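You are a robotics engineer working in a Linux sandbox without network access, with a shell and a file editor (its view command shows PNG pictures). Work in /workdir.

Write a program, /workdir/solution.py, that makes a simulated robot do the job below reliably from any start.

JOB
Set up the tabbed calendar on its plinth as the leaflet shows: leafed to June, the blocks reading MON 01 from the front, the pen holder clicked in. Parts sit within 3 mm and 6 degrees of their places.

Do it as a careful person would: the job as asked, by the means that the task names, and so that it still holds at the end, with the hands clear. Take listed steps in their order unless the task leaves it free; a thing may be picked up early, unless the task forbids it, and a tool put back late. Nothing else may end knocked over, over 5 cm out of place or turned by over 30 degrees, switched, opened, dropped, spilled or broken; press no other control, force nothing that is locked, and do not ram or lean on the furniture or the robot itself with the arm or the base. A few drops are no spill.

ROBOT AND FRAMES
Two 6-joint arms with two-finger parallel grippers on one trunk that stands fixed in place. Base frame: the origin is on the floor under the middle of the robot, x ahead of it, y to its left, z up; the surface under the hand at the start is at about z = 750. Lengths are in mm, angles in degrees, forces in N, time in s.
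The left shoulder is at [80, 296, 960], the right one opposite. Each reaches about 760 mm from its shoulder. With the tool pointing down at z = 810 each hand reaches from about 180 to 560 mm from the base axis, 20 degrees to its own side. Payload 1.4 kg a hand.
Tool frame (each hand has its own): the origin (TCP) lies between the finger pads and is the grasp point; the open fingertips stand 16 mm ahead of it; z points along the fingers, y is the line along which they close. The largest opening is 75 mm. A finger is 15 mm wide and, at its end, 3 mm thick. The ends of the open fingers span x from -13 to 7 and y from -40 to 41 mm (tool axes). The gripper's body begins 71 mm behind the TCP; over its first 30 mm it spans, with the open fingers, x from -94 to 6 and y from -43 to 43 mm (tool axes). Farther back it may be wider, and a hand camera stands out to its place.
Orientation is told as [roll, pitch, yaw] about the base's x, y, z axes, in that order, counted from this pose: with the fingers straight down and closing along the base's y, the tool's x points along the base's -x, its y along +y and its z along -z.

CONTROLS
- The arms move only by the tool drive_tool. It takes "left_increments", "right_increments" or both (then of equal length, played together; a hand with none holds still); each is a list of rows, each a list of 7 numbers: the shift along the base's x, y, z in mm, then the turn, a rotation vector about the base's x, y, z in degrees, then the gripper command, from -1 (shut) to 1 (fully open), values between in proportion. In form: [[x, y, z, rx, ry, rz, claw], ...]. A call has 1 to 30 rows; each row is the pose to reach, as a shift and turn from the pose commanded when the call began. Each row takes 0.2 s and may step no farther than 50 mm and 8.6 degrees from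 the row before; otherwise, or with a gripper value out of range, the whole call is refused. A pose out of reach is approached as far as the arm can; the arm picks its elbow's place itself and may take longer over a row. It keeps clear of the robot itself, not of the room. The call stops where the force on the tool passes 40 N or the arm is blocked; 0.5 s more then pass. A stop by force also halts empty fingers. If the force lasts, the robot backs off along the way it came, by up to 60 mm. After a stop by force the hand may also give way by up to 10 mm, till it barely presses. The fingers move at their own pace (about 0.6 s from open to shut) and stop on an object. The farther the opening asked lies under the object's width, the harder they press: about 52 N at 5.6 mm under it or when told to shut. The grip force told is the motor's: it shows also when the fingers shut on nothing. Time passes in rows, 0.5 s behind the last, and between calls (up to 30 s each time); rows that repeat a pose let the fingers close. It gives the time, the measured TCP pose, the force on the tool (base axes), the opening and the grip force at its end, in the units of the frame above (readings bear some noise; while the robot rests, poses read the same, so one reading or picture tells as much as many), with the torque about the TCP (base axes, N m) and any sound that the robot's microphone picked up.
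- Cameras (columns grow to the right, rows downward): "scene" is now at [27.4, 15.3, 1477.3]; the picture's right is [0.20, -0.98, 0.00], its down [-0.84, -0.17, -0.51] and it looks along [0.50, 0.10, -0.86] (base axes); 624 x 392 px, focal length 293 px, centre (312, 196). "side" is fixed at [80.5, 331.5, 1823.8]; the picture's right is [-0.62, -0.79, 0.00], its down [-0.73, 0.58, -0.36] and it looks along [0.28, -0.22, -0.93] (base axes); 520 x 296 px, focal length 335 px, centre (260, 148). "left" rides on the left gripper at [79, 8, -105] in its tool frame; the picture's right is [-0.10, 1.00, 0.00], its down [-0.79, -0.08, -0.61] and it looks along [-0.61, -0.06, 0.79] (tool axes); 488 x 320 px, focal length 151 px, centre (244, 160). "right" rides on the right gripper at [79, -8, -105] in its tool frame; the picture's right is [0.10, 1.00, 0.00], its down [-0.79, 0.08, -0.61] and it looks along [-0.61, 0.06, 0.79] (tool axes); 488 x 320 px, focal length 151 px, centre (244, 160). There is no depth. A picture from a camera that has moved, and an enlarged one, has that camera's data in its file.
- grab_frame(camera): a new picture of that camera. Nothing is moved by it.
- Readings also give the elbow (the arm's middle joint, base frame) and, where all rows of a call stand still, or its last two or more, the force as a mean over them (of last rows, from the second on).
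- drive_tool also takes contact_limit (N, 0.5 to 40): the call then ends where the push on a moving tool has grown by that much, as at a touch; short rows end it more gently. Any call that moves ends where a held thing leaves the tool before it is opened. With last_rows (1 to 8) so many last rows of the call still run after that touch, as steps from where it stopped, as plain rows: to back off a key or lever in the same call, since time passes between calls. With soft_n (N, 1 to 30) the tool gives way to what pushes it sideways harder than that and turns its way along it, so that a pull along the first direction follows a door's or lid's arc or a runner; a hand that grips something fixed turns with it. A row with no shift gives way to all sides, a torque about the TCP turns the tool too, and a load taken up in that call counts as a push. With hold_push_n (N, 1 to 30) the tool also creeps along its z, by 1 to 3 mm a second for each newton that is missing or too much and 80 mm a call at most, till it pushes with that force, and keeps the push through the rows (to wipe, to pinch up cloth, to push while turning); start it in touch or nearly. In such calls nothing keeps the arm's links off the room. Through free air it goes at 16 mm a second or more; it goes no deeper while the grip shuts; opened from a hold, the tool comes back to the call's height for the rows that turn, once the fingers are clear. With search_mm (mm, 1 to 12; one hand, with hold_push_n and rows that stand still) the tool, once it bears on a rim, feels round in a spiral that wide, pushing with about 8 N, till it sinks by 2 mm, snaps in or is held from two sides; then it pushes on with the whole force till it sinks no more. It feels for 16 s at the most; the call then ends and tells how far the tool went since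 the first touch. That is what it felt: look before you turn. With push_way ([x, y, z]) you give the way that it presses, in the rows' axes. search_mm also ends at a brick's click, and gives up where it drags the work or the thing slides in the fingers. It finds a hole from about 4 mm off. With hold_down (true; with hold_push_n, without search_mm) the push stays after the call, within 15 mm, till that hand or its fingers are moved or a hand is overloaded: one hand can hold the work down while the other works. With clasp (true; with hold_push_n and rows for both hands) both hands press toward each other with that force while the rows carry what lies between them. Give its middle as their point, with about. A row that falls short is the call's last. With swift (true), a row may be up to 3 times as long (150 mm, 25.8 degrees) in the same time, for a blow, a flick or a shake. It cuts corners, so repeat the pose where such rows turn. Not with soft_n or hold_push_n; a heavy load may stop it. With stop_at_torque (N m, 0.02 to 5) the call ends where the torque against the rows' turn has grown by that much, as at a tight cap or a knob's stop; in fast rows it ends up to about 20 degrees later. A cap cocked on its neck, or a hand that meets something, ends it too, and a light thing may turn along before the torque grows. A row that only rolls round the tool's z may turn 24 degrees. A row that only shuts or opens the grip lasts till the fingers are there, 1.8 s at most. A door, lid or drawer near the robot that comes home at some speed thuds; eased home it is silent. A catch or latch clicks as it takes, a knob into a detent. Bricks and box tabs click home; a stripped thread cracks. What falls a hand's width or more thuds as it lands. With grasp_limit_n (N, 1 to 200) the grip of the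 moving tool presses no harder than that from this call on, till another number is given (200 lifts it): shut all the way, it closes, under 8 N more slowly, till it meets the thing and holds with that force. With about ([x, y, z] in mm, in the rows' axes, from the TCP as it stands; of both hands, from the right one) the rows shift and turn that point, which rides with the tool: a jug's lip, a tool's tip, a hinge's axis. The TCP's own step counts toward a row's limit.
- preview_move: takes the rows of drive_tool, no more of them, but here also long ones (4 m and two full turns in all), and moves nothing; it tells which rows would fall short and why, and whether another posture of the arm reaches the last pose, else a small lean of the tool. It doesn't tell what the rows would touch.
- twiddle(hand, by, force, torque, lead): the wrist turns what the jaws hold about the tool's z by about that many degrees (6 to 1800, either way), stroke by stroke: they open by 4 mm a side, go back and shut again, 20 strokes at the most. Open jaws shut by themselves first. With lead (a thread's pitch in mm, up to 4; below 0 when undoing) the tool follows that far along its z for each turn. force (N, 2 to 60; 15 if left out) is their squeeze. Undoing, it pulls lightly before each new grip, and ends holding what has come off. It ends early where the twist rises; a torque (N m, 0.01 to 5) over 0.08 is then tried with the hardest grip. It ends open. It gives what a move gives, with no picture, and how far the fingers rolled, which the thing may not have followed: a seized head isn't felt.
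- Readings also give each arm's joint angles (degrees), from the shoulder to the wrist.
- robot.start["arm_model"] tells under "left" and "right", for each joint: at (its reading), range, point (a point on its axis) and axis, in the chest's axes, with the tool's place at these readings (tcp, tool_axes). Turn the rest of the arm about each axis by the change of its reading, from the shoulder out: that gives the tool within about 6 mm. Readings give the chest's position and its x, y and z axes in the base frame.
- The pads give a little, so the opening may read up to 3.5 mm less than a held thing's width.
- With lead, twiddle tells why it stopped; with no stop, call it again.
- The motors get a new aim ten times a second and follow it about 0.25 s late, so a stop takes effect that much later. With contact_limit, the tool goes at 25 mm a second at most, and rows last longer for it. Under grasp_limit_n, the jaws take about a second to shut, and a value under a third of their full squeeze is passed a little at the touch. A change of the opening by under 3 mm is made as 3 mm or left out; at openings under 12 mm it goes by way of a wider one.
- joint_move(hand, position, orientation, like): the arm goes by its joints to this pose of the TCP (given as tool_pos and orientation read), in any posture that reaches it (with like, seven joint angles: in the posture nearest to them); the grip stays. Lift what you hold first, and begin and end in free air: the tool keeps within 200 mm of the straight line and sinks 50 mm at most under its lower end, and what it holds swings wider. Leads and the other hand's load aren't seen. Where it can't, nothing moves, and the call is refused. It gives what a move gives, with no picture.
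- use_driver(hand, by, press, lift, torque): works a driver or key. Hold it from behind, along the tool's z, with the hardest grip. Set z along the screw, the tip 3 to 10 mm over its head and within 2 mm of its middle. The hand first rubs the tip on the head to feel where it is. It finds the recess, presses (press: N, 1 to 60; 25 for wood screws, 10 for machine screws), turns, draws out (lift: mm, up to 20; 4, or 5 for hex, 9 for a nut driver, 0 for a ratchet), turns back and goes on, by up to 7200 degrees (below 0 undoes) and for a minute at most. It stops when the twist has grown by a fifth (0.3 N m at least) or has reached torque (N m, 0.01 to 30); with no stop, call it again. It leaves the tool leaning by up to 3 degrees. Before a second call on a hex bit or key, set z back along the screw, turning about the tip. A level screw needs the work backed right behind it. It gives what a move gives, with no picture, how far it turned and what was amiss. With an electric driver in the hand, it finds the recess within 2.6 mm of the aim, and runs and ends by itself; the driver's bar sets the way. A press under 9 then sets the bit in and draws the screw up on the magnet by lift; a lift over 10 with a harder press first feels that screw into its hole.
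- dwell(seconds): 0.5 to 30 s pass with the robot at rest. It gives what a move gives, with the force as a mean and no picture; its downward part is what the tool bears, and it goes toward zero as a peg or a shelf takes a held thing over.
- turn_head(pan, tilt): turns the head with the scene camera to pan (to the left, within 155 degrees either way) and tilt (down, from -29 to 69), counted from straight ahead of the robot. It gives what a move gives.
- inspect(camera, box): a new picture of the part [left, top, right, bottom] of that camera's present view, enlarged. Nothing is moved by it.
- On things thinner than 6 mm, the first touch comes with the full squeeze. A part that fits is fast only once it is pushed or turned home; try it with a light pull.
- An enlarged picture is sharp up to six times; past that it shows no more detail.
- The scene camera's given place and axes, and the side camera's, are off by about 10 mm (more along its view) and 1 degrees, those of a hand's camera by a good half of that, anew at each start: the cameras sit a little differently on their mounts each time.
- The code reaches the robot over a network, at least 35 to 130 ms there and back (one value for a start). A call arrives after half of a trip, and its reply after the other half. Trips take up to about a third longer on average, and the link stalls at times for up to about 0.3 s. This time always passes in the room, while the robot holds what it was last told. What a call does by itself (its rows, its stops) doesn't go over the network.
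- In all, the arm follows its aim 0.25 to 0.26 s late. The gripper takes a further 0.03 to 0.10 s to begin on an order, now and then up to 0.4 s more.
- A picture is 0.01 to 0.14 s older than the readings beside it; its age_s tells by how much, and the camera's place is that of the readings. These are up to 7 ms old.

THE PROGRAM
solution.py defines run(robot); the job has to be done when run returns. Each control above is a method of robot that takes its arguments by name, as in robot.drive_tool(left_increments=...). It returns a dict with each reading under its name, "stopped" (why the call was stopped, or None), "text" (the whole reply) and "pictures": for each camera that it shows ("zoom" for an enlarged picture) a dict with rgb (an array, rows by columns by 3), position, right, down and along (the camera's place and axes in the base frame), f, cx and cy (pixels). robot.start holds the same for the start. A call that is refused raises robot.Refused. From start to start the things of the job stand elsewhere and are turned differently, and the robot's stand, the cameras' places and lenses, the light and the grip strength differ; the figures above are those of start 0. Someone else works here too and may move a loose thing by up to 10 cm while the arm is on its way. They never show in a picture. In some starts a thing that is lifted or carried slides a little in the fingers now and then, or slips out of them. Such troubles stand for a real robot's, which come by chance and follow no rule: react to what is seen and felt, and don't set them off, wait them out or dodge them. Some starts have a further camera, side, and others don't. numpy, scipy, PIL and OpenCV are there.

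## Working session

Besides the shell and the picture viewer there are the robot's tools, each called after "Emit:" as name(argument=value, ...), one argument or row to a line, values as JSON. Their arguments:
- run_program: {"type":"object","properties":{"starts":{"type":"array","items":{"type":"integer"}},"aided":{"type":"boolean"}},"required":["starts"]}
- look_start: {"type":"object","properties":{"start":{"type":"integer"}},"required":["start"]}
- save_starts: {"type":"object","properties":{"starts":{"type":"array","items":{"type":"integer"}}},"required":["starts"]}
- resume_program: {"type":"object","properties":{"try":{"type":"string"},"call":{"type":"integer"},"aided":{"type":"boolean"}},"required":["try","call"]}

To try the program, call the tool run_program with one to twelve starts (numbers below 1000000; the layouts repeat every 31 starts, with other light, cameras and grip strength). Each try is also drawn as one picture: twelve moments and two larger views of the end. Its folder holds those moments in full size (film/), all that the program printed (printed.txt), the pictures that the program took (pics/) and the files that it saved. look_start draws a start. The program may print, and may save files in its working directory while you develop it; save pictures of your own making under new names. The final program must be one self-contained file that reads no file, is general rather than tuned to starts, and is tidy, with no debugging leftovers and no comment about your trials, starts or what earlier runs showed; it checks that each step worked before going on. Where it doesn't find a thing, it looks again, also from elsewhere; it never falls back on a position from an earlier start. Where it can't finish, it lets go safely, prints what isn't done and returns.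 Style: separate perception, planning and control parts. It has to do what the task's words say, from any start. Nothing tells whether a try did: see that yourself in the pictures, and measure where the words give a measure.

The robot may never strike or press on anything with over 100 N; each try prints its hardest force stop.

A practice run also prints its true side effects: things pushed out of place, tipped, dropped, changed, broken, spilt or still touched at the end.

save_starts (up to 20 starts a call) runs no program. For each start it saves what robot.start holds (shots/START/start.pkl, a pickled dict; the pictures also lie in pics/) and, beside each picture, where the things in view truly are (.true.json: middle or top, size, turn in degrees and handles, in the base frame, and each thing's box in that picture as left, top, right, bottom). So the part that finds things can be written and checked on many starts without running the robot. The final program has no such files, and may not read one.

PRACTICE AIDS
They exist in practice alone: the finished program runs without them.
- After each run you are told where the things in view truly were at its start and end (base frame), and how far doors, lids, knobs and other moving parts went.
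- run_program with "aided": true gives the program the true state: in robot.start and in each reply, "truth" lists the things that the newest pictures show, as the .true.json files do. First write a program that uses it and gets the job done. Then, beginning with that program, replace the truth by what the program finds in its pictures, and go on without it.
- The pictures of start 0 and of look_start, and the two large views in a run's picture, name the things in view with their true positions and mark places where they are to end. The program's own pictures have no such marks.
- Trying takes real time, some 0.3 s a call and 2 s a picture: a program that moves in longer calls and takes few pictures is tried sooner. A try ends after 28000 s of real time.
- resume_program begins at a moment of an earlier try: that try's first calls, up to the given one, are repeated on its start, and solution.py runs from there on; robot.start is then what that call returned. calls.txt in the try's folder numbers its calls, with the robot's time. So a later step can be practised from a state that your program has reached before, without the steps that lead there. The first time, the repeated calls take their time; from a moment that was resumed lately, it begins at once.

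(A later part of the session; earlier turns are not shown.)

Emit:
run_program(
  starts=[122,124,125,126,127,128,129,130,131,132,133,134],
  aided=true,
)

```text
start 122: the program ran to its end; ended at 550 s after 462 calls; force stops 0; side effects: none; picture: runs/108_start122/film.png
truly, at the start (base frame, mm): calendar plinth middle [500.0, 207.0, 764.0], turned -92.0 degrees; date cube middle [400.0, -236.0, 770.0], turned 130.0 degrees; tabbed calendar middle [480.0, 469.0, 794.0], turned -89.0 degrees; weekday block middle [431.0, -138.0, 770.0], turned -165.0 degrees; date cube middle [667.0, -215.0, 768.0], turned 174.0 degrees; desk pen middle [592.0, -160.0, 827.0], turned -89.0 degrees; pen holder middle [592.0, -102.0, 807.0], turned -89.0 degrees; pen middle [450.0, -555.0, 755.0], turned 5.0 degrees; pen middle [490.0, -510.0, 755.0], turned -10.0 degrees; desk pad middle [488.0, 169.0, 752.0], turned -89.0 degrees; highlighter middle [470.0, -605.0, 759.0], turned -4.0 degrees; back board middle [469.0, 469.0, 792.0], turned to -0.0 degrees (shut 0.0, open 28.0); pad of post slips middle [420.0, -750.0, 754.0], turned -86.0 degrees; tabbed january leaf middle [489.0, 467.0, 798.0], turned to -0.0 degrees (shut 0.0, open 329.0); tabbed march leaf middle [489.0, 467.0, 798.0], turned to -0.0 degrees (shut 0.0, open 329.0); tabbed may leaf middle [490.0, 467.0, 797.0], turned to -0.0 degrees (shut 0.0, open 329.0)
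truly, at the end (base frame, mm): calendar plinth middle [510.0, 111.0, 764.0], turned -89.0 degrees; date cube middle [447.0, 133.0, 782.0], turned -89.0 degrees; tabbed calendar middle [522.0, 130.0, 855.0], turned -89.0 degrees; weekday block middle [446.0, 191.0, 782.0], turned -89.0 degrees; date cube middle [448.0, 92.0, 782.0], turned -88.0 degrees; desk pen middle [460.0, -25.0, 846.0], turned -49.0 degrees; pen holder middle [459.0, -24.0, 791.0], turned -134.0 degrees; pen middle [450.0, -555.0, 755.0], turned 5.0 degrees; memo block middle [509.0, 469.0, 773.0], turned -90.0 degrees; pen middle [490.0, -510.0, 755.0], turned -10.0 degrees; highlighter middle [470.0, -605.0, 759.0], turned -4.0 degrees; pad of post slips middle [420.0, -750.0, 754.0], turned -86.0 degrees; sticky notes middle [640.0, -580.0, 755.0], turned -78.0 degrees
truly, parts that move: back board turns from 0 (shut) to 28 (open) degrees: -0 at the start, -0 to 27.6 on the way, 27.6 at the end; tabbed january leaf turns from 0 (shut) to 329 (open) degrees: -0 at the start, -0 to 330.1 on the way, 329.6 at the end; tabbed march leaf turns from 0 (shut) to 329 (open) degrees: -0 at the start, -0 to 330 on the way, 329.6 at the end; tabbed may leaf turns from 0 (shut) to 329 (open) degrees: -0 at the start, -0 to 329.7 on the way, 329.6 at the end; tabbed february leaf turns from 0 (shut) to 329 (open) degrees: -0 at the start, -0 to 330.1 on the way, 329.6 at the end; tabbed april leaf turns from 0 (shut) to 329 (open) degrees: -0 at the start, -0 to 330 on the way, 329.6 at the end; tabbed june leaf turns from 0 (shut) to 329 (open) degrees: -0 at the start, -0 to -0 on the way, -0 at the end; tabbed august leaf turns from 0 (shut) to 329 (open) degrees: -0 at the start, -0 to -0 on the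 way, -0 at the end
The calendar is set up.

start 124: the program ran to its end; ended at 607 s after 517 calls; force stops 0; side effects: none; picture: runs/108_start124/film.png
truly, at the start (base frame, mm): calendar plinth middle [469.0, 116.0, 764.0], turned -90.0 degrees; date cube middle [420.0, -233.0, 770.0], turned 65.0 degrees; tabbed calendar middle [438.0, 453.0, 794.0], turned -90.0 degrees; weekday block middle [387.0, -141.0, 770.0], turned -3.0 degrees; date cube middle [323.0, -6.0, 770.0], turned -24.0 degrees; desk pen middle [540.0, -177.0, 827.0], turned -90.0 degrees; pen holder middle [541.0, -119.0, 807.0], turned -90.0 degrees; back board middle [426.0, 453.0, 792.0], turned to -0.0 degrees (shut 0.0, open 28.0); tabbed january leaf middle [446.0, 451.0, 798.0], turned to -0.0 degrees (shut 0.0, open 329.0); tabbed march leaf middle [447.0, 451.0, 798.0], turned to -0.0 degrees (shut 0.0, open 329.0); tabbed may leaf middle [447.0, 451.0, 797.0], turned to -0.0 degrees (shut 0.0, open 329.0); tabbed july leaf middle [447.0, 451.0, 797.0], turned to -0.0 degrees (shut 0.0, open 329.0); tabbed september leaf middle [448.0, 451.0, 796.0], turned to -0.0 degrees (shut 0.0, open 329.0); tabbed february leaf middle [446.0, 455.0, 798.0], turned to -0.0 degrees (shut 0.0, open 329.0); tabbed november leaf middle [448.0, 451.0, 796.0], turned to -0.0 degrees (shut 0.0, open 329.0); tabbed april leaf middle [447.0, 455.0, 798.0], turned to -0.0 degrees (shut 0.0, open 329.0)
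truly, at the end (base frame, mm): calendar plinth middle [469.0, 115.0, 764.0], turned -90.0 degrees; date cube middle [406.0, 137.0, 782.0], turned -90.0 degrees; tabbed calendar middle [482.0, 133.0, 855.0], turned -91.0 degrees; weekday block middle [406.0, 195.0, 782.0], turned -90.0 degrees; date cube middle [406.0, 97.0, 782.0], turned -90.0 degrees; desk pen middle [418.0, -19.0, 846.0], turned -90.0 degrees; pen holder middle [416.0, -19.0, 791.0], turned -59.0 degrees; pen middle [400.0, -555.0, 755.0], turned 5.0 degrees; memo block middle [467.0, 453.0, 773.0], turned -90.0 degrees; pen middle [440.0, -510.0, 755.0], turned -10.0 degrees; highlighter middle [420.0, -605.0, 759.0], turned -4.0 degrees; pad of post slips middle [370.0, -750.0, 754.0], turned -86.0 degrees; sticky notes middle [590.0, -580.0, 755.0], turned -78.0 degrees
truly, parts that move: back board turns from 0 (shut) to 28 (open) degrees: -0 at the start, -0 to 28 on the way, 27.9 at the end; tabbed january leaf turns from 0 (shut) to 329 (open) degrees: -0 at the start, -0 to 329.8 on the way, 329.3 at the end; tabbed march leaf turns from 0 (shut) to 329 (open) degrees: -0 at the start, -0 to 329.4 on the way, 329.3 at the end; tabbed may leaf turns from 0 (shut) to 329 (open) degrees: -0 at the start, -0 to 329.4 on the way, 329.3 at the end; tabbed july leaf turns from 0 (shut) to 329 (open) degrees: -0 at the start, -0 to -0 on the way, -0 at the end; tabbed september leaf turns from 0 (shut) to 329 (open) degrees: -0 at the start, -0 to -0 on the way, -0 at the end; tabbed february leaf turns from 0 (shut) to 329 (open) degrees: -0 at the start, -0 to 329.8 on the way, 329.3 at the end; tabbed november leaf turns from 0 (shut) to 329 (open) degrees: -0 at the start, -0 to -0 on the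 way, -0 at the end
The calendar is set up.

start 125: the program ran to its end; ended at 488 s after 417 calls; force stops 0; side effects: none; picture: runs/108_start125/film.png
truly, at the start (base frame, mm): calendar plinth middle [446.0, 68.0, 764.0], turned -94.0 degrees; date cube middle [398.0, -157.0, 770.0], turned -68.0 degrees; tabbed calendar middle [426.0, 386.0, 794.0], turned -90.0 degrees; weekday block middle [357.0, -223.0, 770.0], turned -82.0 degrees; date cube middle [472.0, -331.0, 770.0], turned 153.0 degrees; desk pen middle [526.0, -244.0, 827.0], turned -90.0 degrees; pen holder middle [527.0, -186.0, 807.0], turned -90.0 degrees; desk pad middle [429.0, 86.0, 752.0], turned -90.0 degrees; pen middle [440.0, -610.0, 755.0], turned -10.0 degrees; back board middle [415.0, 386.0, 792.0], turned to -0.0 degrees (shut 0.0, open 28.0); tabbed january leaf middle [435.0, 384.0, 798.0], turned to -0.0 degrees (shut 0.0, open 329.0); tabbed march leaf middle [436.0, 384.0, 798.0], turned to -0.0 degrees (shut 0.0, open 329.0); tabbed may leaf middle [436.0, 384.0, 797.0], turned to -0.0 degrees (shut 0.0, open 329.0); tabbed july leaf middle [436.0, 384.0, 797.0], turned to -0.0 degrees (shut 0.0, open 329.0); tabbed september leaf middle [437.0, 384.0, 796.0], turned to -0.0 degrees (shut 0.0, open 329.0); tabbed november leaf middle [437.0, 384.0, 796.0], turned to -0.0 degrees (shut 0.0, open 329.0)
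truly, at the end (base frame, mm): calendar plinth middle [446.0, 68.0, 764.0], turned -94.0 degrees; date cube middle [385.0, 96.0, 782.0], turned -94.0 degrees; tabbed calendar middle [459.0, 86.0, 855.0], turned -95.0 degrees; weekday block middle [389.0, 153.0, 785.0], turned -94.0 degrees; date cube middle [382.0, 55.0, 782.0], turned -94.0 degrees; desk pen middle [385.0, -62.0, 846.0], turned -64.0 degrees; pen holder middle [383.0, -62.0, 791.0], turned -64.0 degrees; memo block middle [455.0, 386.0, 773.0], turned -91.0 degrees; pen middle [400.0, -655.0, 755.0], turned 5.0 degrees; pen middle [440.0, -610.0, 755.0], turned -10.0 degrees; highlighter middle [420.0, -705.0, 759.0], turned -4.0 degrees
truly, parts that move: back board turns from 0 (shut) to 28 (open) degrees: -0 at the start, -0 to 27.8 on the way, 27.8 at the end; tabbed january leaf turns from 0 (shut) to 329 (open) degrees: -0 at the start, -0 to 330.2 on the way, 329.3 at the end; tabbed march leaf turns from 0 (shut) to 329 (open) degrees: -0 at the start, -0 to 330 on the way, 329.3 at the end; tabbed may leaf turns from 0 (shut) to 329 (open) degrees: -0 at the start, -0 to 329.5 on the way, 329.4 at the end; tabbed july leaf turns from 0 (shut) to 329 (open) degrees: -0 at the start, -0 to -0 on the way, -0 at the end; tabbed september leaf turns from 0 (shut) to 329 (open) degrees: -0 at the start, -0 to -0 on the way, -0 at the end; tabbed november leaf turns from 0 (shut) to 329 (open) degrees: -0 at the start, -0 to -0 on the way, -0 at the end; tabbed february leaf turns from 0 (shut) to 329 (open) degrees: -0 at the start, -0 to 330 on the way, 329.4 at the end
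The calendar is set up.

start 126: the program ran to its end; ended at 567 s after 449 calls; force stops 0; side effects: none; picture: runs/108_start126/film.png
truly, at the start (base frame, mm): calendar plinth middle [470.0, -62.0, 764.0], turned 98.0 degrees; date cube middle [318.0, -32.0, 770.0], turned -13.0 degrees; tabbed calendar middle [426.0, 247.0, 794.0], turned -90.0 degrees; weekday block middle [365.0, -364.0, 770.0], turned -82.0 degrees; date cube middle [289.0, -281.0, 770.0], turned 43.0 degrees; desk pen middle [534.0, -383.0, 827.0], turned -90.0 degrees; pen holder middle [535.0, -325.0, 807.0], turned -90.0 degrees; desk pad middle [433.0, -53.0, 752.0], turned -90.0 degrees; back board middle [415.0, 246.0, 792.0], turned to -0.0 degrees (shut 0.0, open 28.0); tabbed january leaf middle [435.0, 245.0, 798.0], turned to -0.0 degrees (shut 0.0, open 329.0); tabbed march leaf middle [435.0, 245.0, 798.0], turned to -0.0 degrees (shut 0.0, open 329.0); tabbed may leaf middle [436.0, 245.0, 797.0], turned to -0.0 degrees (shut 0.0, open 329.0); tabbed july leaf middle [436.0, 245.0, 797.0], turned to -0.0 degrees (shut 0.0, open 329.0); tabbed september leaf middle [436.0, 245.0, 796.0], turned to -0.0 degrees (shut 0.0, open 329.0); tabbed november leaf middle [437.0, 245.0, 796.0], turned to -0.0 degrees (shut 0.0, open 329.0); tabbed february leaf middle [435.0, 249.0, 798.0], turned to -0.0 degrees (shut 0.0, open 329.0)
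truly, at the end (base frame, mm): calendar plinth middle [448.0, -96.0, 764.0], turned -90.0 degrees; date cube middle [386.0, -74.0, 782.0], turned -90.0 degrees; tabbed calendar middle [459.0, -80.0, 855.0], turned -90.0 degrees; weekday block middle [386.0, -16.0, 782.0], turned -90.0 degrees; date cube middle [386.0, -114.0, 782.0], turned -90.0 degrees; desk pen middle [398.0, -230.0, 846.0], turned -66.0 degrees; pen holder middle [395.0, -231.0, 791.0], turned 90.0 degrees; memo block middle [442.0, 248.0, 773.0], turned -95.0 degrees; pen middle [440.0, -710.0, 755.0], turned -10.0 degrees; pen middle [400.0, -755.0, 755.0], turned 5.0 degrees; drilled block middle [533.0, -353.0, 772.0], turned -91.0 degrees; highlighter middle [420.0, -805.0, 759.0], turned -4.0 degrees
truly, parts that move: back board turns from 0 (shut) to 28 (open) degrees: -0 at the start, -0 to 28 on the way, 28 at the end; tabbed january leaf turns from 0 (shut) to 329 (open) degrees: -0 at the start, -0 to 329.9 on the way, 329.2 at the end; tabbed march leaf turns from 0 (shut) to 329 (open) degrees: -0 at the start, -0 to 329.2 on the way, 329.2 at the end; tabbed may leaf turns from 0 (shut) to 329 (open) degrees: -0 at the start, -0 to 329.2 on the way, 329.2 at the end; tabbed july leaf turns from 0 (shut) to 329 (open) degrees: -0 at the start, -0 to -0 on the way, -0 at the end; tabbed september leaf turns from 0 (shut) to 329 (open) degrees: -0 at the start, -0 to -0 on the way, -0 at the end; tabbed november leaf turns from 0 (shut) to 329 (open) degrees: -0 at the start, -0 to -0 on the way, -0 at the end; tabbed february leaf turns from 0 (shut) to 329 (open) degrees: -0 at the start, -0 to 329.6 on the way, 329.2 at the end
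The calendar is set up.

start 127: the program ran to its end; ended at 562 s after 478 calls; force stops 0; side effects: none; picture: runs/108_start127/film.png
truly, at the start (base frame, mm): calendar plinth middle [510.0, 42.0, 764.0], turned -90.0 degrees; date cube middle [654.0, -266.0, 768.0], turned 10.0 degrees; tabbed calendar middle [480.0, 379.0, 794.0], turned -90.0 degrees; weekday block middle [396.0, -213.0, 770.0], turned -174.0 degrees; date cube middle [467.0, -317.0, 770.0], turned -122.0 degrees; desk pen middle [579.0, -251.0, 827.0], turned -90.0 degrees; pen holder middle [580.0, -193.0, 807.0], turned -90.0 degrees; desk pad middle [482.0, 79.0, 752.0], turned -90.0 degrees; pen middle [450.0, -655.0, 755.0], turned 5.0 degrees; pen middle [490.0, -610.0, 755.0], turned -10.0 degrees; back board middle [468.0, 379.0, 792.0], turned to -0.0 degrees (shut 0.0, open 28.0); tabbed january leaf middle [488.0, 377.0, 798.0], turned to -0.0 degrees (shut 0.0, open 329.0); tabbed march leaf middle [489.0, 377.0, 798.0], turned to -0.0 degrees (shut 0.0, open 329.0); tabbed may leaf middle [489.0, 377.0, 797.0], turned to -0.0 degrees (shut 0.0, open 329.0); tabbed july leaf middle [489.0, 377.0, 797.0], turned to -0.0 degrees (shut 0.0, open 329.0); tabbed september leaf middle [490.0, 377.0, 796.0], turned to -0.0 degrees (shut 0.0, open 329.0)
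truly, at the end (base frame, mm): calendar plinth middle [510.0, 42.0, 764.0], turned -90.0 degrees; date cube middle [447.0, 65.0, 782.0], turned -90.0 degrees; tabbed calendar middle [521.0, 60.0, 855.0], turned -91.0 degrees; weekday block middle [448.0, 122.0, 782.0], turned -91.0 degrees; date cube middle [447.0, 24.0, 782.0], turned -90.0 degrees; desk pen middle [458.0, -92.0, 846.0], turned -76.0 degrees; pen holder middle [456.0, -92.0, 791.0], turned -136.0 degrees; memo block middle [508.0, 379.0, 773.0], turned -91.0 degrees; pen middle [450.0, -655.0, 755.0], turned 5.0 degrees; pen middle [490.0, -610.0, 755.0], turned -10.0 degrees; highlighter middle [470.0, -705.0, 759.0], turned -4.0 degrees
truly, parts that move: back board turns from 0 (shut) to 28 (open) degrees: -0 at the start, -0 to 28 on the way, 28 at the end; tabbed january leaf turns from 0 (shut) to 329 (open) degrees: -0 at the start, -0 to 329.7 on the way, 329.2 at the end; tabbed march leaf turns from 0 (shut) to 329 (open) degrees: -0 at the start, -0 to 329.4 on the way, 329.2 at the end; tabbed may leaf turns from 0 (shut) to 329 (open) degrees: -0 at the start, -0 to 329.2 on the way, 329.2 at the end; tabbed july leaf turns from 0 (shut) to 329 (open) degrees: -0 at the start, -0 to -0 on the way, -0 at the end; tabbed september leaf turns from 0 (shut) to 329 (open) degrees: -0 at the start, -0 to -0 on the way, -0 at the end; tabbed february leaf turns from 0 (shut) to 329 (open) degrees: -0 at the start, -0 to 329.7 on the way, 329.2 at the end; tabbed april leaf turns from 0 (shut) to 329 (open) degrees: -0 at the start, -0 to 329.4 on the way, 329.2 at the end
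Trouble: the weekday block did not sink into its pocket.
The calendar is set up.

start 128: the program ran to its end; ended at 505 s after 416 calls; force stops 0; side effects: none; picture: runs/108_start128/film.png
truly, at the start (base frame, mm): calendar plinth middle [464.0, -58.0, 764.0], turned -89.0 degrees; date cube middle [351.0, -436.0, 770.0], turned -138.0 degrees; tabbed calendar middle [427.0, 279.0, 794.0], turned -89.0 degrees; weekday block middle [403.0, -339.0, 770.0], turned -92.0 degrees; date cube middle [293.0, -216.0, 770.0], turned -32.0 degrees; desk pen middle [539.0, -350.0, 827.0], turned -89.0 degrees; pen holder middle [539.0, -292.0, 807.0], turned -89.0 degrees; desk pad middle [435.0, -21.0, 752.0], turned -89.0 degrees; back board middle [415.0, 279.0, 792.0], turned to -0.0 degrees (shut 0.0, open 28.0); tabbed january leaf middle [436.0, 277.0, 798.0], turned to -0.0 degrees (shut 0.0, open 329.0); tabbed march leaf middle [436.0, 277.0, 798.0], turned to -0.0 degrees (shut 0.0, open 329.0); tabbed may leaf middle [436.0, 277.0, 797.0], turned to -0.0 degrees (shut 0.0, open 329.0); tabbed july leaf middle [437.0, 277.0, 797.0], turned to -0.0 degrees (shut 0.0, open 329.0); tabbed september leaf middle [437.0, 277.0, 796.0], turned to -0.0 degrees (shut 0.0, open 329.0); tabbed november leaf middle [437.0, 277.0, 796.0], turned to -0.0 degrees (shut 0.0, open 329.0); tabbed february leaf middle [435.0, 281.0, 798.0], turned to -0.0 degrees (shut 0.0, open 329.0)
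truly, at the end (base frame, mm): calendar plinth middle [464.0, -58.0, 764.0], turned -89.0 degrees; date cube middle [401.0, -36.0, 782.0], turned -89.0 degrees; tabbed calendar middle [474.0, -40.0, 855.0], turned -90.0 degrees; weekday block middle [400.0, 21.0, 782.0], turned -89.0 degrees; date cube middle [402.0, -77.0, 782.0], turned -89.0 degrees; desk pen middle [412.0, -192.0, 846.0], turned 1.0 degrees; pen holder middle [412.0, -193.0, 791.0], turned 91.0 degrees; pen middle [440.0, -660.0, 755.0], turned -10.0 degrees; pen middle [400.0, -705.0, 755.0], turned 5.0 degrees; memo block middle [453.0, 278.0, 773.0], turned -91.0 degrees; highlighter middle [420.0, -755.0, 759.0], turned -4.0 degrees; drilled block middle [537.0, -320.0, 772.0], turned -88.0 degrees
truly, parts that move: back board turns from 0 (shut) to 28 (open) degrees: -0 at the start, -0 to 28 on the way, 28 at the end; tabbed january leaf turns from 0 (shut) to 329 (open) degrees: -0 at the start, -0 to 329.2 on the way, 329.2 at the end; tabbed march leaf turns from 0 (shut) to 329 (open) degrees: -0 at the start, -0 to 329.2 on the way, 329.2 at the end; tabbed may leaf turns from 0 (shut) to 329 (open) degrees: -0 at the start, -0 to 329.2 on the way, 329.2 at the end; tabbed july leaf turns from 0 (shut) to 329 (open) degrees: -0 at the start, -0 to -0 on the way, -0 at the end; tabbed september leaf turns from 0 (shut) to 329 (open) degrees: -0 at the start, -0 to -0 on the way, -0 at the end; tabbed november leaf turns from 0 (shut) to 329 (open) degrees: -0 at the start, -0 to -0 on the way, -0 at the end; tabbed february leaf turns from 0 (shut) to 329 (open) degrees: -0 at the start, -0 to 329.2 on the way, 329.2 at the end
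The calendar is set up.

start 129: the program ran to its end; ended at 580 s after 461 calls; force stops 0; side effects: none; picture: runs/108_start129/film.png
truly, at the start (base frame, mm): calendar plinth middle [462.0, 94.0, 764.0], turned -90.0 degrees; date cube middle [609.0, -228.0, 768.0], turned 103.0 degrees; tabbed calendar middle [431.0, 432.0, 794.0], turned -90.0 degrees; weekday block middle [363.0, -178.0, 770.0], turned -82.0 degrees; date cube middle [390.0, -264.0, 770.0], turned -168.0 degrees; desk pen middle [532.0, -199.0, 827.0], turned -90.0 degrees; pen holder middle [533.0, -141.0, 807.0], turned -90.0 degrees; desk pad middle [435.0, 132.0, 752.0], turned -90.0 degrees; pen middle [400.0, -555.0, 755.0], turned 5.0 degrees; pen middle [440.0, -510.0, 755.0], turned -10.0 degrees; back board middle [420.0, 432.0, 792.0], turned to -0.0 degrees (shut 0.0, open 28.0); tabbed january leaf middle [440.0, 430.0, 798.0], turned to -0.0 degrees (shut 0.0, open 329.0); tabbed march leaf middle [441.0, 430.0, 798.0], turned to -0.0 degrees (shut 0.0, open 329.0); tabbed may leaf middle [441.0, 430.0, 797.0], turned to -0.0 degrees (shut 0.0, open 329.0); tabbed july leaf middle [441.0, 430.0, 797.0], turned to -0.0 degrees (shut 0.0, open 329.0); tabbed september leaf middle [442.0, 430.0, 796.0], turned to -0.0 degrees (shut 0.0, open 329.0)
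truly, at the end (base frame, mm): calendar plinth middle [462.0, 94.0, 764.0], turned -90.0 degrees; date cube middle [400.0, 117.0, 782.0], turned -91.0 degrees; tabbed calendar middle [474.0, 112.0, 855.0], turned -91.0 degrees; weekday block middle [400.0, 174.0, 782.0], turned -90.0 degrees; date cube middle [400.0, 76.0, 782.0], turned -90.0 degrees; desk pen middle [410.0, -42.0, 846.0], turned -62.0 degrees; pen holder middle [409.0, -41.0, 791.0], turned -77.0 degrees; pen middle [400.0, -555.0, 755.0], turned 5.0 degrees; memo block middle [460.0, 431.0, 773.0], turned -91.0 degrees; pen middle [440.0, -510.0, 755.0], turned -10.0 degrees; highlighter middle [420.0, -605.0, 759.0], turned -4.0 degrees; pad of post slips middle [370.0, -750.0, 754.0], turned -86.0 degrees; sticky notes middle [590.0, -580.0, 755.0], turned -78.0 degrees
truly, parts that move: back board turns from 0 (shut) to 28 (open) degrees: -0 at the start, -0 to 28 on the way, 28 at the end; tabbed january leaf turns from 0 (shut) to 329 (open) degrees: -0 at the start, -0 to 329.8 on the way, 329.2 at the end; tabbed march leaf turns from 0 (shut) to 329 (open) degrees: -0 at the start, -0 to 329.4 on the way, 329.2 at the end; tabbed may leaf turns from 0 (shut) to 329 (open) degrees: -0 at the start, -0 to 329.2 on the way, 329.2 at the end; tabbed july leaf turns from 0 (shut) to 329 (open) degrees: -0 at the start, -0 to -0 on the way, -0 at the end; tabbed september leaf turns from 0 (shut) to 329 (open) degrees: -0 at the start, -0 to -0 on the way, -0 at the end; tabbed february leaf turns from 0 (shut) to 329 (open) degrees: -0 at the start, -0 to 329.8 on the way, 329.2 at the end; tabbed april leaf turns from 0 (shut) to 329 (open) degrees: -0 at the start, -0 to 329.4 on the way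, 329.2 at the end
Trouble: the plinth is not where it was.
The calendar is set up.

start 130: the program ran to its end; ended at 515 s after 437 calls; force stops 0; side effects: none; picture: runs/108_start130/film.png
truly, at the start (base frame, mm): calendar plinth middle [505.0, 39.0, 764.0], turned -90.0 degrees; date cube middle [455.0, -334.0, 770.0], turned 112.0 degrees; tabbed calendar middle [473.0, 377.0, 794.0], turned -90.0 degrees; weekday block middle [407.0, -233.0, 770.0], turned -82.0 degrees; date cube middle [339.0, -297.0, 770.0], turned -173.0 degrees; desk pen middle [576.0, -253.0, 827.0], turned -90.0 degrees; pen holder middle [577.0, -195.0, 807.0], turned -90.0 degrees; desk pad middle [477.0, 77.0, 752.0], turned -90.0 degrees; pen middle [450.0, -655.0, 755.0], turned 5.0 degrees; pen middle [490.0, -610.0, 755.0], turned -10.0 degrees; back board middle [462.0, 377.0, 792.0], turned to -0.0 degrees (shut 0.0, open 28.0); tabbed january leaf middle [482.0, 375.0, 798.0], turned to -0.0 degrees (shut 0.0, open 329.0); tabbed march leaf middle [482.0, 375.0, 798.0], turned to -0.0 degrees (shut 0.0, open 329.0); tabbed may leaf middle [483.0, 375.0, 797.0], turned to -0.0 degrees (shut 0.0, open 329.0); tabbed july leaf middle [483.0, 375.0, 797.0], turned to -0.0 degrees (shut 0.0, open 329.0); tabbed september leaf middle [483.0, 375.0, 796.0], turned to -0.0 degrees (shut 0.0, open 329.0)
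truly, at the end (base frame, mm): calendar plinth middle [505.0, 40.0, 764.0], turned -90.0 degrees; date cube middle [442.0, 63.0, 782.0], turned -90.0 degrees; tabbed calendar middle [516.0, 58.0, 855.0], turned -90.0 degrees; weekday block middle [443.0, 119.0, 782.0], turned -90.0 degrees; date cube middle [442.0, 22.0, 782.0], turned -90.0 degrees; desk pen middle [451.0, -93.0, 846.0], turned -76.0 degrees; pen holder middle [452.0, -95.0, 791.0], turned -135.0 degrees; memo block middle [501.0, 377.0, 773.0], turned -91.0 degrees; pen middle [450.0, -655.0, 755.0], turned 5.0 degrees; pen middle [490.0, -610.0, 755.0], turned -10.0 degrees; highlighter middle [470.0, -705.0, 759.0], turned -4.0 degrees
truly, parts that move: back board turns from 0 (shut) to 28 (open) degrees: -0 at the start, -0 to 28 on the way, 28 at the end; tabbed january leaf turns from 0 (shut) to 329 (open) degrees: -0 at the start, -0 to 329.8 on the way, 329.2 at the end; tabbed march leaf turns from 0 (shut) to 329 (open) degrees: -0 at the start, -0 to 329.2 on the way, 329.2 at the end; tabbed may leaf turns from 0 (shut) to 329 (open) degrees: -0 at the start, -0 to 329.2 on the way, 329.2 at the end; tabbed july leaf turns from 0 (shut) to 329 (open) degrees: -0 at the start, -0 to -0 on the way, -0 at the end; tabbed september leaf turns from 0 (shut) to 329 (open) degrees: -0 at the start, -0 to -0 on the way, -0 at the end; tabbed february leaf turns from 0 (shut) to 329 (open) degrees: -0 at the start, -0 to 329.6 on the way, 329.2 at the end; tabbed april leaf turns from 0 (shut) to 329 (open) degrees: -0 at the start, -0 to 329.2 on the way, 329.2 at the end
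The calendar is set up.

start 131: the program ran to its end; ended at 609 s after 519 calls; force stops 0; side effects: none; picture: runs/108_start131/film.png
truly, at the start (base frame, mm): calendar plinth middle [459.0, 44.0, 764.0], turned -90.0 degrees; date cube middle [275.0, 0.0, 770.0], turned 40.0 degrees; tabbed calendar middle [428.0, 382.0, 794.0], turned -90.0 degrees; weekday block middle [354.0, -212.0, 770.0], turned 173.0 degrees; date cube middle [295.0, -82.0, 770.0], turned 81.0 degrees; desk pen middle [529.0, -248.0, 827.0], turned -90.0 degrees; pen holder middle [530.0, -190.0, 807.0], turned -90.0 degrees; back board middle [417.0, 382.0, 792.0], turned to -0.0 degrees (shut 0.0, open 28.0); tabbed january leaf middle [437.0, 380.0, 798.0], turned to -0.0 degrees (shut 0.0, open 329.0); tabbed march leaf middle [437.0, 380.0, 798.0], turned to -0.0 degrees (shut 0.0, open 329.0); tabbed may leaf middle [437.0, 380.0, 797.0], turned to -0.0 degrees (shut 0.0, open 329.0); tabbed july leaf middle [438.0, 380.0, 797.0], turned to -0.0 degrees (shut 0.0, open 329.0); tabbed september leaf middle [438.0, 380.0, 796.0], turned to -0.0 degrees (shut 0.0, open 329.0); tabbed november leaf middle [438.0, 380.0, 796.0], turned to -0.0 degrees (shut 0.0, open 329.0); tabbed february leaf middle [437.0, 384.0, 798.0], turned to -0.0 degrees (shut 0.0, open 329.0); tabbed april leaf middle [437.0, 384.0, 798.0], turned to -0.0 degrees (shut 0.0, open 329.0)
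truly, at the end (base frame, mm): calendar plinth middle [459.0, 45.0, 764.0], turned -90.0 degrees; date cube middle [397.0, 67.0, 782.0], turned -90.0 degrees; tabbed calendar middle [472.0, 63.0, 855.0], turned -90.0 degrees; weekday block middle [397.0, 125.0, 782.0], turned -90.0 degrees; date cube middle [397.0, 27.0, 782.0], turned -90.0 degrees; desk pen middle [408.0, -88.0, 846.0], turned -61.0 degrees; pen holder middle [406.0, -90.0, 791.0], turned -134.0 degrees; pen middle [400.0, -605.0, 755.0], turned 5.0 degrees; memo block middle [457.0, 382.0, 773.0], turned -91.0 degrees; pen middle [440.0, -560.0, 755.0], turned -10.0 degrees; highlighter middle [420.0, -655.0, 759.0], turned -4.0 degrees; pad of post slips middle [370.0, -800.0, 754.0], turned -86.0 degrees
truly, parts that move: back board turns from 0 (shut) to 28 (open) degrees: -0 at the start, -0 to 28 on the way, 27.8 at the end; tabbed january leaf turns from 0 (shut) to 329 (open) degrees: -0 at the start, -0 to 329.6 on the way, 329.4 at the end; tabbed march leaf turns from 0 (shut) to 329 (open) degrees: -0 at the start, -0 to 329.5 on the way, 329.4 at the end; tabbed may leaf turns from 0 (shut) to 329 (open) degrees: -0 at the start, -0 to 329.5 on the way, 329.4 at the end; tabbed july leaf turns from 0 (shut) to 329 (open) degrees: -0 at the start, -0 to -0 on the way, -0 at the end; tabbed september leaf turns from 0 (shut) to 329 (open) degrees: -0 at the start, -0 to -0 on the way, -0 at the end; tabbed november leaf turns from 0 (shut) to 329 (open) degrees: -0 at the start, -0 to -0 on the way, -0 at the end; tabbed february leaf turns from 0 (shut) to 329 (open) degrees: -0 at the start, -0 to 329.5 on the way, 329.4 at the end
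Trouble: the pen holder did not sink into its hole.
The calendar is set up.

start 132: the program ran to its end; ended at 598 s after 486 calls; force stops 0; side effects: none; picture: runs/108_start132/film.png
truly, at the start (base frame, mm): calendar plinth middle [455.0, -82.0, 764.0], turned -90.0 degrees; date cube middle [443.0, -450.0, 770.0], turned 46.0 degrees; tabbed calendar middle [423.0, 256.0, 794.0], turned -90.0 degrees; weekday block middle [356.0, -354.0, 770.0], turned -82.0 degrees; date cube middle [296.0, -284.0, 770.0], turned -98.0 degrees; desk pen middle [525.0, -375.0, 827.0], turned -90.0 degrees; pen holder middle [526.0, -317.0, 807.0], turned -90.0 degrees; desk pad middle [427.0, -44.0, 752.0], turned -90.0 degrees; back board middle [412.0, 256.0, 792.0], turned to -0.0 degrees (shut 0.0, open 28.0); tabbed january leaf middle [432.0, 254.0, 798.0], turned to -0.0 degrees (shut 0.0, open 329.0); tabbed march leaf middle [432.0, 254.0, 798.0], turned to -0.0 degrees (shut 0.0, open 329.0); tabbed may leaf middle [433.0, 254.0, 797.0], turned to -0.0 degrees (shut 0.0, open 329.0); tabbed july leaf middle [433.0, 254.0, 797.0], turned to -0.0 degrees (shut 0.0, open 329.0); tabbed september leaf middle [433.0, 254.0, 796.0], turned to -0.0 degrees (shut 0.0, open 329.0); tabbed november leaf middle [434.0, 254.0, 796.0], turned to -0.0 degrees (shut 0.0, open 329.0); tabbed february leaf middle [432.0, 257.0, 798.0], turned to -0.0 degrees (shut 0.0, open 329.0)
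truly, at the end (base frame, mm): calendar plinth middle [454.0, -82.0, 764.0], turned -90.0 degrees; date cube middle [392.0, -58.0, 782.0], turned -90.0 degrees; tabbed calendar middle [466.0, -64.0, 855.0], turned -90.0 degrees; weekday block middle [392.0, -1.0, 782.0], turned -90.0 degrees; date cube middle [392.0, -99.0, 782.0], turned -90.0 degrees; desk pen middle [399.0, -215.0, 846.0], turned -74.0 degrees; pen holder middle [401.0, -216.0, 791.0], turned 136.0 degrees; memo block middle [438.0, 256.0, 773.0], turned -96.0 degrees; pen middle [440.0, -710.0, 755.0], turned -10.0 degrees; drilled block middle [523.0, -345.0, 772.0], turned -93.0 degrees; pen middle [400.0, -755.0, 755.0], turned 5.0 degrees; highlighter middle [420.0, -805.0, 759.0], turned -4.0 degrees
truly, parts that move: back board turns from 0 (shut) to 28 (open) degrees: -0 at the start, -0 to 28 on the way, 27.9 at the end; tabbed january leaf turns from 0 (shut) to 329 (open) degrees: -0 at the start, -0 to 330.2 on the way, 329.3 at the end; tabbed march leaf turns from 0 (shut) to 329 (open) degrees: -0 at the start, -0 to 330.2 on the way, 329.3 at the end; tabbed may leaf turns from 0 (shut) to 329 (open) degrees: -0 at the start, -0 to 329.6 on the way, 329.3 at the end; tabbed july leaf turns from 0 (shut) to 329 (open) degrees: -0 at the start, -0 to -0 on the way, -0 at the end; tabbed september leaf turns from 0 (shut) to 329 (open) degrees: -0 at the start, -0 to -0 on the way, -0 at the end; tabbed november leaf turns from 0 (shut) to 329 (open) degrees: -0 at the start, -0 to -0 on the way, -0 at the end; tabbed february leaf turns from 0 (shut) to 329 (open) degrees: -0 at the start, -0 to 330.2 on the way, 329.3 at the end
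The calendar is set up.

start 133: the program ran to its end; ended at 607 s after 503 calls; force stops 0; side effects: none; picture: runs/108_start133/film.png
truly, at the start (base frame, mm): calendar plinth middle [459.0, 31.0, 764.0], turned -90.0 degrees; date cube middle [318.0, -33.0, 770.0], turned 39.0 degrees; tabbed calendar middle [425.0, 369.0, 794.0], turned -90.0 degrees; weekday block middle [349.0, -227.0, 770.0], turned -41.0 degrees; date cube middle [426.0, -369.0, 769.0], turned 150.0 degrees; desk pen middle [533.0, -261.0, 827.0], turned -90.0 degrees; pen holder middle [533.0, -203.0, 807.0], turned -90.0 degrees; desk pad middle [431.0, 69.0, 752.0], turned -90.0 degrees; pen middle [440.0, -610.0, 755.0], turned -10.0 degrees; pen middle [400.0, -655.0, 755.0], turned 5.0 degrees; back board middle [413.0, 369.0, 792.0], turned to -0.0 degrees (shut 0.0, open 28.0); tabbed january leaf middle [434.0, 367.0, 798.0], turned to -0.0 degrees (shut 0.0, open 329.0); tabbed march leaf middle [434.0, 367.0, 798.0], turned to -0.0 degrees (shut 0.0, open 329.0); tabbed may leaf middle [434.0, 367.0, 797.0], turned to -0.0 degrees (shut 0.0, open 329.0); tabbed july leaf middle [434.0, 367.0, 797.0], turned to -0.0 degrees (shut 0.0, open 329.0); tabbed september leaf middle [435.0, 367.0, 796.0], turned to -0.0 degrees (shut 0.0, open 329.0)
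truly, at the end (base frame, mm): calendar plinth middle [459.0, 32.0, 764.0], turned -90.0 degrees; date cube middle [397.0, 55.0, 782.0], turned -89.0 degrees; tabbed calendar middle [470.0, 49.0, 855.0], turned -89.0 degrees; weekday block middle [396.0, 111.0, 782.0], turned -90.0 degrees; date cube middle [397.0, 13.0, 782.0], turned -89.0 degrees; desk pen middle [407.0, -101.0, 846.0], turned -74.0 degrees; pen holder middle [407.0, -103.0, 791.0], turned -74.0 degrees; memo block middle [453.0, 369.0, 773.0], turned -90.0 degrees; pen middle [400.0, -655.0, 755.0], turned 5.0 degrees; pen middle [440.0, -610.0, 755.0], turned -10.0 degrees; highlighter middle [420.0, -705.0, 759.0], turned -4.0 degrees
truly, parts that move: back board turns from 0 (shut) to 28 (open) degrees: -0 at the start, -0 to 28 on the way, 28 at the end; tabbed january leaf turns from 0 (shut) to 329 (open) degrees: -0 at the start, -0 to 330 on the way, 329.2 at the end; tabbed march leaf turns from 0 (shut) to 329 (open) degrees: -0 at the start, -0 to 329.4 on the way, 329.2 at the end; tabbed may leaf turns from 0 (shut) to 329 (open) degrees: -0 at the start, -0 to 329.2 on the way, 329.2 at the end; tabbed july leaf turns from 0 (shut) to 329 (open) degrees: -0 at the start, -0 to -0 on the way, -0 at the end; tabbed september leaf turns from 0 (shut) to 329 (open) degrees: -0 at the start, -0 to -0 on the way, -0 at the end; tabbed february leaf turns from 0 (shut) to 329 (open) degrees: -0 at the start, -0 to 330 on the way, 329.2 at the end; tabbed april leaf turns from 0 (shut) to 329 (open) degrees: -0 at the start, -0 to 329.4 on the way, 329.2 at the end
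Trouble: the pen holder did not sink into its hole.
The calendar is set up.

start 134: the program ran to its end; ended at 540 s after 458 calls; force stops 0; side effects: none; picture: runs/108_start134/film.png
truly, at the start (base frame, mm): calendar plinth middle [466.0, 62.0, 764.0], turned -90.0 degrees; date cube middle [303.0, -261.0, 770.0], turned -145.0 degrees; tabbed calendar middle [433.0, 400.0, 794.0], turned -90.0 degrees; weekday block middle [378.0, -217.0, 770.0], turned -101.0 degrees; date cube middle [401.0, -339.0, 769.0], turned -60.0 degrees; desk pen middle [537.0, -230.0, 827.0], turned -90.0 degrees; pen holder middle [538.0, -172.0, 807.0], turned -90.0 degrees; desk pad middle [438.0, 100.0, 752.0], turned -90.0 degrees; pen middle [400.0, -605.0, 755.0], turned 5.0 degrees; pen middle [440.0, -560.0, 755.0], turned -10.0 degrees; highlighter middle [420.0, -655.0, 759.0], turned -4.0 degrees; back board middle [422.0, 400.0, 792.0], turned to -0.0 degrees (shut 0.0, open 28.0); tabbed january leaf middle [442.0, 398.0, 798.0], turned to -0.0 degrees (shut 0.0, open 329.0); tabbed march leaf middle [443.0, 398.0, 798.0], turned to -0.0 degrees (shut 0.0, open 329.0); tabbed may leaf middle [443.0, 398.0, 797.0], turned to -0.0 degrees (shut 0.0, open 329.0); tabbed july leaf middle [443.0, 398.0, 797.0], turned to -0.0 degrees (shut 0.0, open 329.0)
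truly, at the end (base frame, mm): calendar plinth middle [466.0, 62.0, 764.0], turned -90.0 degrees; date cube middle [403.0, 85.0, 782.0], turned -90.0 degrees; tabbed calendar middle [477.0, 80.0, 855.0], turned -90.0 degrees; weekday block middle [403.0, 142.0, 782.0], turned -90.0 degrees; date cube middle [404.0, 44.0, 782.0], turned -89.0 degrees; desk pen middle [414.0, -72.0, 846.0], turned -72.0 degrees; pen holder middle [413.0, -72.0, 791.0], turned -77.0 degrees; pen middle [400.0, -605.0, 755.0], turned 5.0 degrees; memo block middle [463.0, 400.0, 773.0], turned -90.0 degrees; pen middle [440.0, -560.0, 755.0], turned -10.0 degrees; highlighter middle [420.0, -655.0, 759.0], turned -4.0 degrees; pad of post slips middle [370.0, -800.0, 754.0], turned -86.0 degrees; sticky notes middle [590.0, -630.0, 755.0], turned -78.0 degrees
truly, parts that move: back board turns from 0 (shut) to 28 (open) degrees: -0 at the start, -0 to 28 on the way, 27.9 at the end; tabbed january leaf turns from 0 (shut) to 329 (open) degrees: -0 at the start, -0 to 330 on the way, 329.3 at the end; tabbed march leaf turns from 0 (shut) to 329 (open) degrees: -0 at the start, -0 to 329.7 on the way, 329.3 at the end; tabbed may leaf turns from 0 (shut) to 329 (open) degrees: -0 at the start, -0 to 329.4 on the way, 329.3 at the end; tabbed july leaf turns from 0 (shut) to 329 (open) degrees: -0 at the start, -0 to -0 on the way, -0 at the end; tabbed february leaf turns from 0 (shut) to 329 (open) degrees: -0 at the start, -0 to 330 on the way, 329.3 at the end; tabbed april leaf turns from 0 (shut) to 329 (open) degrees: -0 at the start, -0 to 329.7 on the way, 329.3 at the end; tabbed june leaf turns from 0 (shut) to 329 (open) degrees: -0 at the start, -0 to -0 on the way, -0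 at the end
The calendar is set up.
```

```bash
cd /workdir; ./sd 108
```

```text
== 108_start122
move_plinth None call 83
END cube[-0.4 -0.2 -0.3] 0/0 cale[-1.2 1. -0.8] 0/76 bloc[-1.5 -0.2 -0.3] 0/0 cube[-0.4 0.1 -0.3] 1/0 pen[0.5 0.9 0. ] 40/2 hold[-0.5 -0. 0. ] -45/0
== 108_start124

END cube[0.7 -0.6 -0.3] 0/0 cale[-0.4 1.7 -0.8] -1/76 bloc[-0.4 -0.6 -0.3] 0/0 cube[-0.3 -0.6 -0.3] 0/0 pen[-0.6 2.3 0. ] 0/3 hold[-0.6 0.3 0. ] 31/0
== 108_start125

END cube[-1. -0.4 -0.3] 0/0 cale[-1.3 0.4 -0.8] -1/76 bloc[-1.2 -0.4 2.7] 0/6 cube[-0.9 -0.5 -0.3] 0/0 pen[-0.7 1.5 0. ] 30/2 hold[-0.5 -0.5 0. ] 30/0
== 108_start126
move_plinth None call 83
END cube[0.7 0.4 -0.3] 0/0 cale[1.6 -0.3 -0.8] 0/76 bloc[-0.4 0.4 -0.3] 0/0 cube[-0.3 0.4 -0.3] 0/0 pen[-0.6 3.3 0. ] 24/3 hold[0.4 0.3 0. ] -180/0
== 108_start127
TROUBLE seat_weekday the weekday block did not sink into its pocket call 209
END cube[-0.3 -0.6 -0.3] 0/0 cale[-0.4 -0.3 -0.8] -1/76 bloc[-0.4 0.4 -0.3] -1/0 cube[-0.3 -0.6 -0.3] 0/0 pen[-0.6 1.3 0. ] 14/2 hold[-0.6 -0.7 0. ] -46/0
== 108_start128

END cube[-0.4 -0.2 -0.3] 0/0 cale[-0.2 -1. -0.8] -1/76 bloc[-0.5 -0.2 -0.3] 0/0 cube[-0.4 0.1 -0.3] 0/0 pen[-1.5 -1. 0. ] 90/2 hold[-0.5 -1. 0. ] -180/0
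== 108_start129
TROUBLE bed_holder the plinth is not where it was call 371
END cube[-0.3 0.4 -0.3] -1/0 cale[-0.4 0.7 -0.8] -1/76 bloc[-0.4 0.4 -0.3] 0/0 cube[-0.3 0.4 -0.3] 0/0 pen[1.4 1.3 0. ] 28/2 hold[0.4 0.3 0. ] 13/0
== 108_start130

END cube[-0.3 -0.6 -0.3] 0/0 cale[-0.4 -0.3 -0.8] 0/76 bloc[0.6 0.4 -0.3] 0/0 cube[-0.3 -0.6 -0.3] 0/0 pen[-1.6 -0.7 0. ] 14/2 hold[0.4 0.3 0. ] -45/0
== 108_start131
TROUBLE seat_holder the pen holder did not sink into its hole call 402
END cube[0.7 0.4 -0.3] 0/0 cale[-0.4 1.7 -0.8] 0/76 bloc[-0.4 0.4 -0.3] 0/0 cube[-0.3 0.4 -0.3] 0/0 pen[-1.6 2.3 0. ] 29/3 hold[0.4 0.3 0. ] -44/0
== 108_start132

END cube[-1.3 0.4 -0.3] 0/0 cale[-0.4 0.7 -0.8] 0/76 bloc[-1.4 0.4 -0.3] 0/0 cube[-1.3 0.4 -0.3] 0/0 pen[-1.6 -1.7 0. ] 16/2 hold[-0.6 0.3 0. ] -134/0
== 108_start133
TROUBLE seat_holder the pen holder did not sink into its hole call 384
END cube[-0.3 0.4 -0.3] 1/0 cale[0.6 -0.3 -0.8] 1/76 bloc[0.6 -0.6 -0.3] 0/0 cube[0.7 0.4 -0.3] 1/0 pen[-1.6 1.3 0. ] 16/2 hold[0.4 1.3 0. ] 16/0
== 108_start134

END cube[-0.3 -0.6 -0.3] 0/0 cale[-0.4 -0.3 -0.8] 0/76 bloc[-0.4 -0.6 -0.3] 0/0 cube[-0.3 0.4 -0.3] 1/0 pen[-0.6 1.3 0. ] 18/0 hold[-0.6 0.3 0. ] 13/0
```

```bash
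cd /workdir; grep -n -i "weekday" runs/108_start125/log.txt | cut -c1-200; ./tr 108_start125 190 225 | cut -c1-180 | grep -v settle; cat src/survey.py | sed -n 1,296p | grep -n "def "
```

```text
12: [11] sight_block_weekday 0.78 47 [ 0.8 -0.3 -0.  -0.6 -0.7  0.2] wk 0.62
13: [12] sight_block_weekday 0.77 46 [ 2.3  0.5 -0.  -1.9 -0.8  4.6] wk 0.67
14: [13] sight_block_weekday 0.77 46 [ 2.3  0.5 -0.  -1.9 -0.8  4.6] wk 0.67
15: [14] sight_block_weekday 0.78 47 [ 0.8 -0.3 -0.  -0.6 -0.7  0.2] wk 0.62
16: [15] sight_block_weekday 0.39 23 [ 0.9 -0.7 -0.  -1.8 -0.1  1.9] wk 0.32
17: [16] sight_block_weekday 0.39 23 [ 0.9 -0.7 -0.  -1.8 -0.1  1.9] wk 0.32
18: [17] sight_block_weekday 0.58 26 [-0.9  0.3 -0.1 -4.5 -6.3  0.4] wk 0.54
19: [18] sight_block_weekday 0.58 26 [-0.9  0.3 -0.1 -4.5 -6.3  0.4] wk 0.54
103: [78] sight_block_weekday 0.78 47 [-0.1 -0.1 -0.1 -0.1  0.1  0.3] wk 0.7
104:## is_seated_weekday False [376.6  -5.  -12.6   0.4   1.5  12.5] call 177 t 241.6 cale[-1.3  0.4 -0.8] -1/76
105: [79] sight_block_weekday 0.79 35 [-3.7  3.8 -3.5 -2.9  0.  -0.1] wk 0.78
109: [83] sight_plinth_past_weekday 0.71 45 [-0.6 -0.1  1.1  0.2  0.3 -0.1] wk 0.23
110: [84] sight_plinth_past_weekday 0.6 39 [ 0.3  0.2  0.5 -0.1  0.2 -0.2] wk 0.37
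111:## hover weekday right true-believed [1.7 1.7 1.2] tilt 8 9 toolz [-0.5  0.1 -0.9] grip [-0.3  0.  -0.1 -0.1  3.9  0. ] call 199
112:## seat_weekday None  call 208 t 277.5 
114: [86] sight_block_weekday 0.54 22 [ 0.8  1.5  0.   4.4  0.7 -0.4] wk 0.51
115:## is_seated_weekday True [-1.3  0.1 -0.1 -2.6  3.3 -1. ] call 212 t 285.0 cale[-1.3  0.4 -0.8] -1/76 bloc[-1.2 -0.4  2.7] 0/6
194: [142] sight_block_weekday 0.57 23 [ 0.4  0.1  0.   0.9 -1.   0.5] wk 0.51
195:## is_seated_weekday True [-1.6  0.1 -0.1 -2.7  4.3 -0.4] call 407 t 484.8 cube[-1.  -0.4 -0.3] 0/0 cale[-1.3  0.4 -0.8] -1/76 bloc[-1.2 -0.4  2.7] 0/6 cube[-0.9 -0.5 -0.3] 0/0 pen[-0.7  1.5  0. ]
190 260.5 r 6 carry_to/go [385.2, 160.6, 847.5] [-5.2, -33.6, 91.1] w 29.1 51.7 F [-3.6, -6.5, 0.0] 
193 262.6 r 5 bring/glide [384.0, 155.2, 822.5] [-13.7, -31.9, 95.0] w 29.1 52.1 F [3.4, 3.7, -0.8] 
198 267.1 r 1 bring/glide [386.0, 158.6, 826.4] [-14.5, -32.7, 95.5] w 29.1 52.0 F [-0.9, -0.7, 0.4] 
200 269.2 r 4 press/press [384.4, 155.4, 813.4] [-13.4, -31.9, 94.8] w 29.1 52.1 F [-1.3, -2.6, 4.3] 
 pressed [-0. -0. -1.5] off goal [-1.5 -2.1 0.5 -0.6 0.5 -0.1] true [7.6 3.2 6.7] (0.0, 8)
201 270.8 r 5 press/press [376.9, 167.7, 814.5] [-13.1, -33.2, 94.7] w 29.1 52.6 F [-0.4, -6.8, 3.9] 
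 pressed [-2. 2.3 -1.5] off goal [-0.8 1. 1.8 0.6 0.8 -0.1] true [-2. -3.5 6.7] (0.0, 7)
202 272.2 r 4 press/press [382.6, 164.3, 809.2] [-5.3, -37.6, 91.1] w 29.1 51.9 F [-3.0, -5.0, 2.2] 
 pressed [-1. 1.1 -3. ] off goal [-0.7 1.6 1.8 0.3 -0.3 0.2] true [-2.2 -0.5 3.7] (0.0, 3)
203 272.9 r 1 put_in_pocket/relax [384.0, 164.4, 810.5] [-5.6, -37.7, 91.2] w 29.1 51.8 F [-2.1, -2.1, -0.2] 
204 273.7 r 1 put_in_pocket/glide [385.8, 162.2, 810.9] [-5.7, -37.7, 91.3] w 29.1 51.6 F [3.4, 4.5, -1.1] 
205 274.4 r 1 press/press [382.6, 163.5, 809.5] [-5.5, -37.6, 91.2] w 29.1 52.0 F [3.9, 2.0, 3.8] 
 pressed [-0. -0. -1.5] off goal [-1.4 0.9 0.3 0. -0.2 -0. ] true [-1.2 -0.4 3.7] (0.0, 4)
206 275.2 r 1 leave/relax [383.5, 163.6, 810.5] [-5.7, -37.7, 91.4] w 29.1 52.3 F [1.2, 1.0, 2.3] 
207 276.2 r 1 leave/open_to [383.7, 163.4, 810.5] [-5.7, -37.7, 91.4] w 35.9 0.0 F [1.0, 0.4, 0.8] 
208 277.5 r 4 leave/glide [384.1, 163.3, 853.3] [-5.6, -37.6, 91.3] w 35.9 0.0 F [-0.6, -0.8, -1.5] 
209 282.5 r 18 park/go [438.1, -352.1, 1020.1] [-6.5, -16.3, 36.2] w 35.9 0.1 F [4.7, -0.5, 3.2] 
210 285.0 r 10 park/go [238.9, -506.4, 1014.6] [-3.7, -2.8, 2.1] w 35.9 0.1 F [1.2, -0.2, 0.2] 
216 287.6 r 1 grasp/open_to [238.5, -506.6, 1014.5] [-3.7, -2.8, 2.0] w 46.0 0.1 F [2.5, -2.7, 0.7] 
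217 291.4 r 16 grasp/go [400.7, -151.2, 834.1] [-5.4, -13.8, 115.5] w 46.0 0.0 F [-1.6, -1.3, 1.4] 
219 292.3 r 1 close_in/glide [401.4, -152.6, 812.0] [-5.4, -16.2, 116.1] w 46.0 0.1 F [-0.7, -0.1, 1.4] 
220 293.2 r 2 close_in/glide [400.3, -153.1, 788.0] [-5.2, -16.6, 115.9] w 46.0 0.1 F [0.0, 0.8, 1.1] 
221 294.2 r 1 grasp/open_to [399.8, -153.2, 787.2] [-5.3, -16.8, 116.0] w 29.1 52.1 F [-0.3, 0.4, 2.9] 
222 295.6 r 4 lift/glide [400.6, -153.1, 833.1] [-5.3, -16.8, 116.0] w 29.1 51.8 F [-0.5, 0.0, -1.8] 
224 299.4 r 15 carry_to/go [382.9, 107.9, 846.6] [-3.9, -18.3, 89.6] w 29.1 51.6 F [-4.6, -6.5, -1.5] 
11:def desk_white(view):
19:def pad_white(view, pad):
33:    def __init__(self, head, arms, layout):
39:    def level_head(self, seen, height):
46:    def find_desk(self):
54:    def find_pad(self, view):
66:    def level_on_plinth(self):
72:    def blockers(self, name, camera, point=None, besides=None):
81:    def view_of(self, camera, name, model, guess, doubt):
84:    def on_desk(self, points):
88:    def desk_view(self, camera):
91:    def resting_at(self, view, pixel, name, stance):
99:    def spots(self, camera, name):
109:    def remember_desk(self, name):
116:    def changes(self, name):
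122:    def candidates(self, camera, name, guess, doubt, rough):
136:    def sight_large(self, camera, name, guess, rough):
148:    def sight_block(self, camera, name, guess, rough=False):
162:    def sight_base(self, camera, base):
168:    def sight_socketed(self, camera, name, base, frame):
174:    def sight_rod(self, camera, name, guess, rough=False):
183:    def guesses(self, camera, name):
192:    def find(self, name, camera):
207:    def seated_pose(self, camera, name, frame):
215:    def find_socketed(self, name, camera):
227:    def sight_part(self, camera, name):
237:    def sight_plinth_past(self, camera, name, held, guess, doubt):
245:    def learn_print(self):
253:    def find_by_print(self, camera):
263:    def watch_calendar(self, camera, calendar):
273:    def inspect_calendar(self):
```

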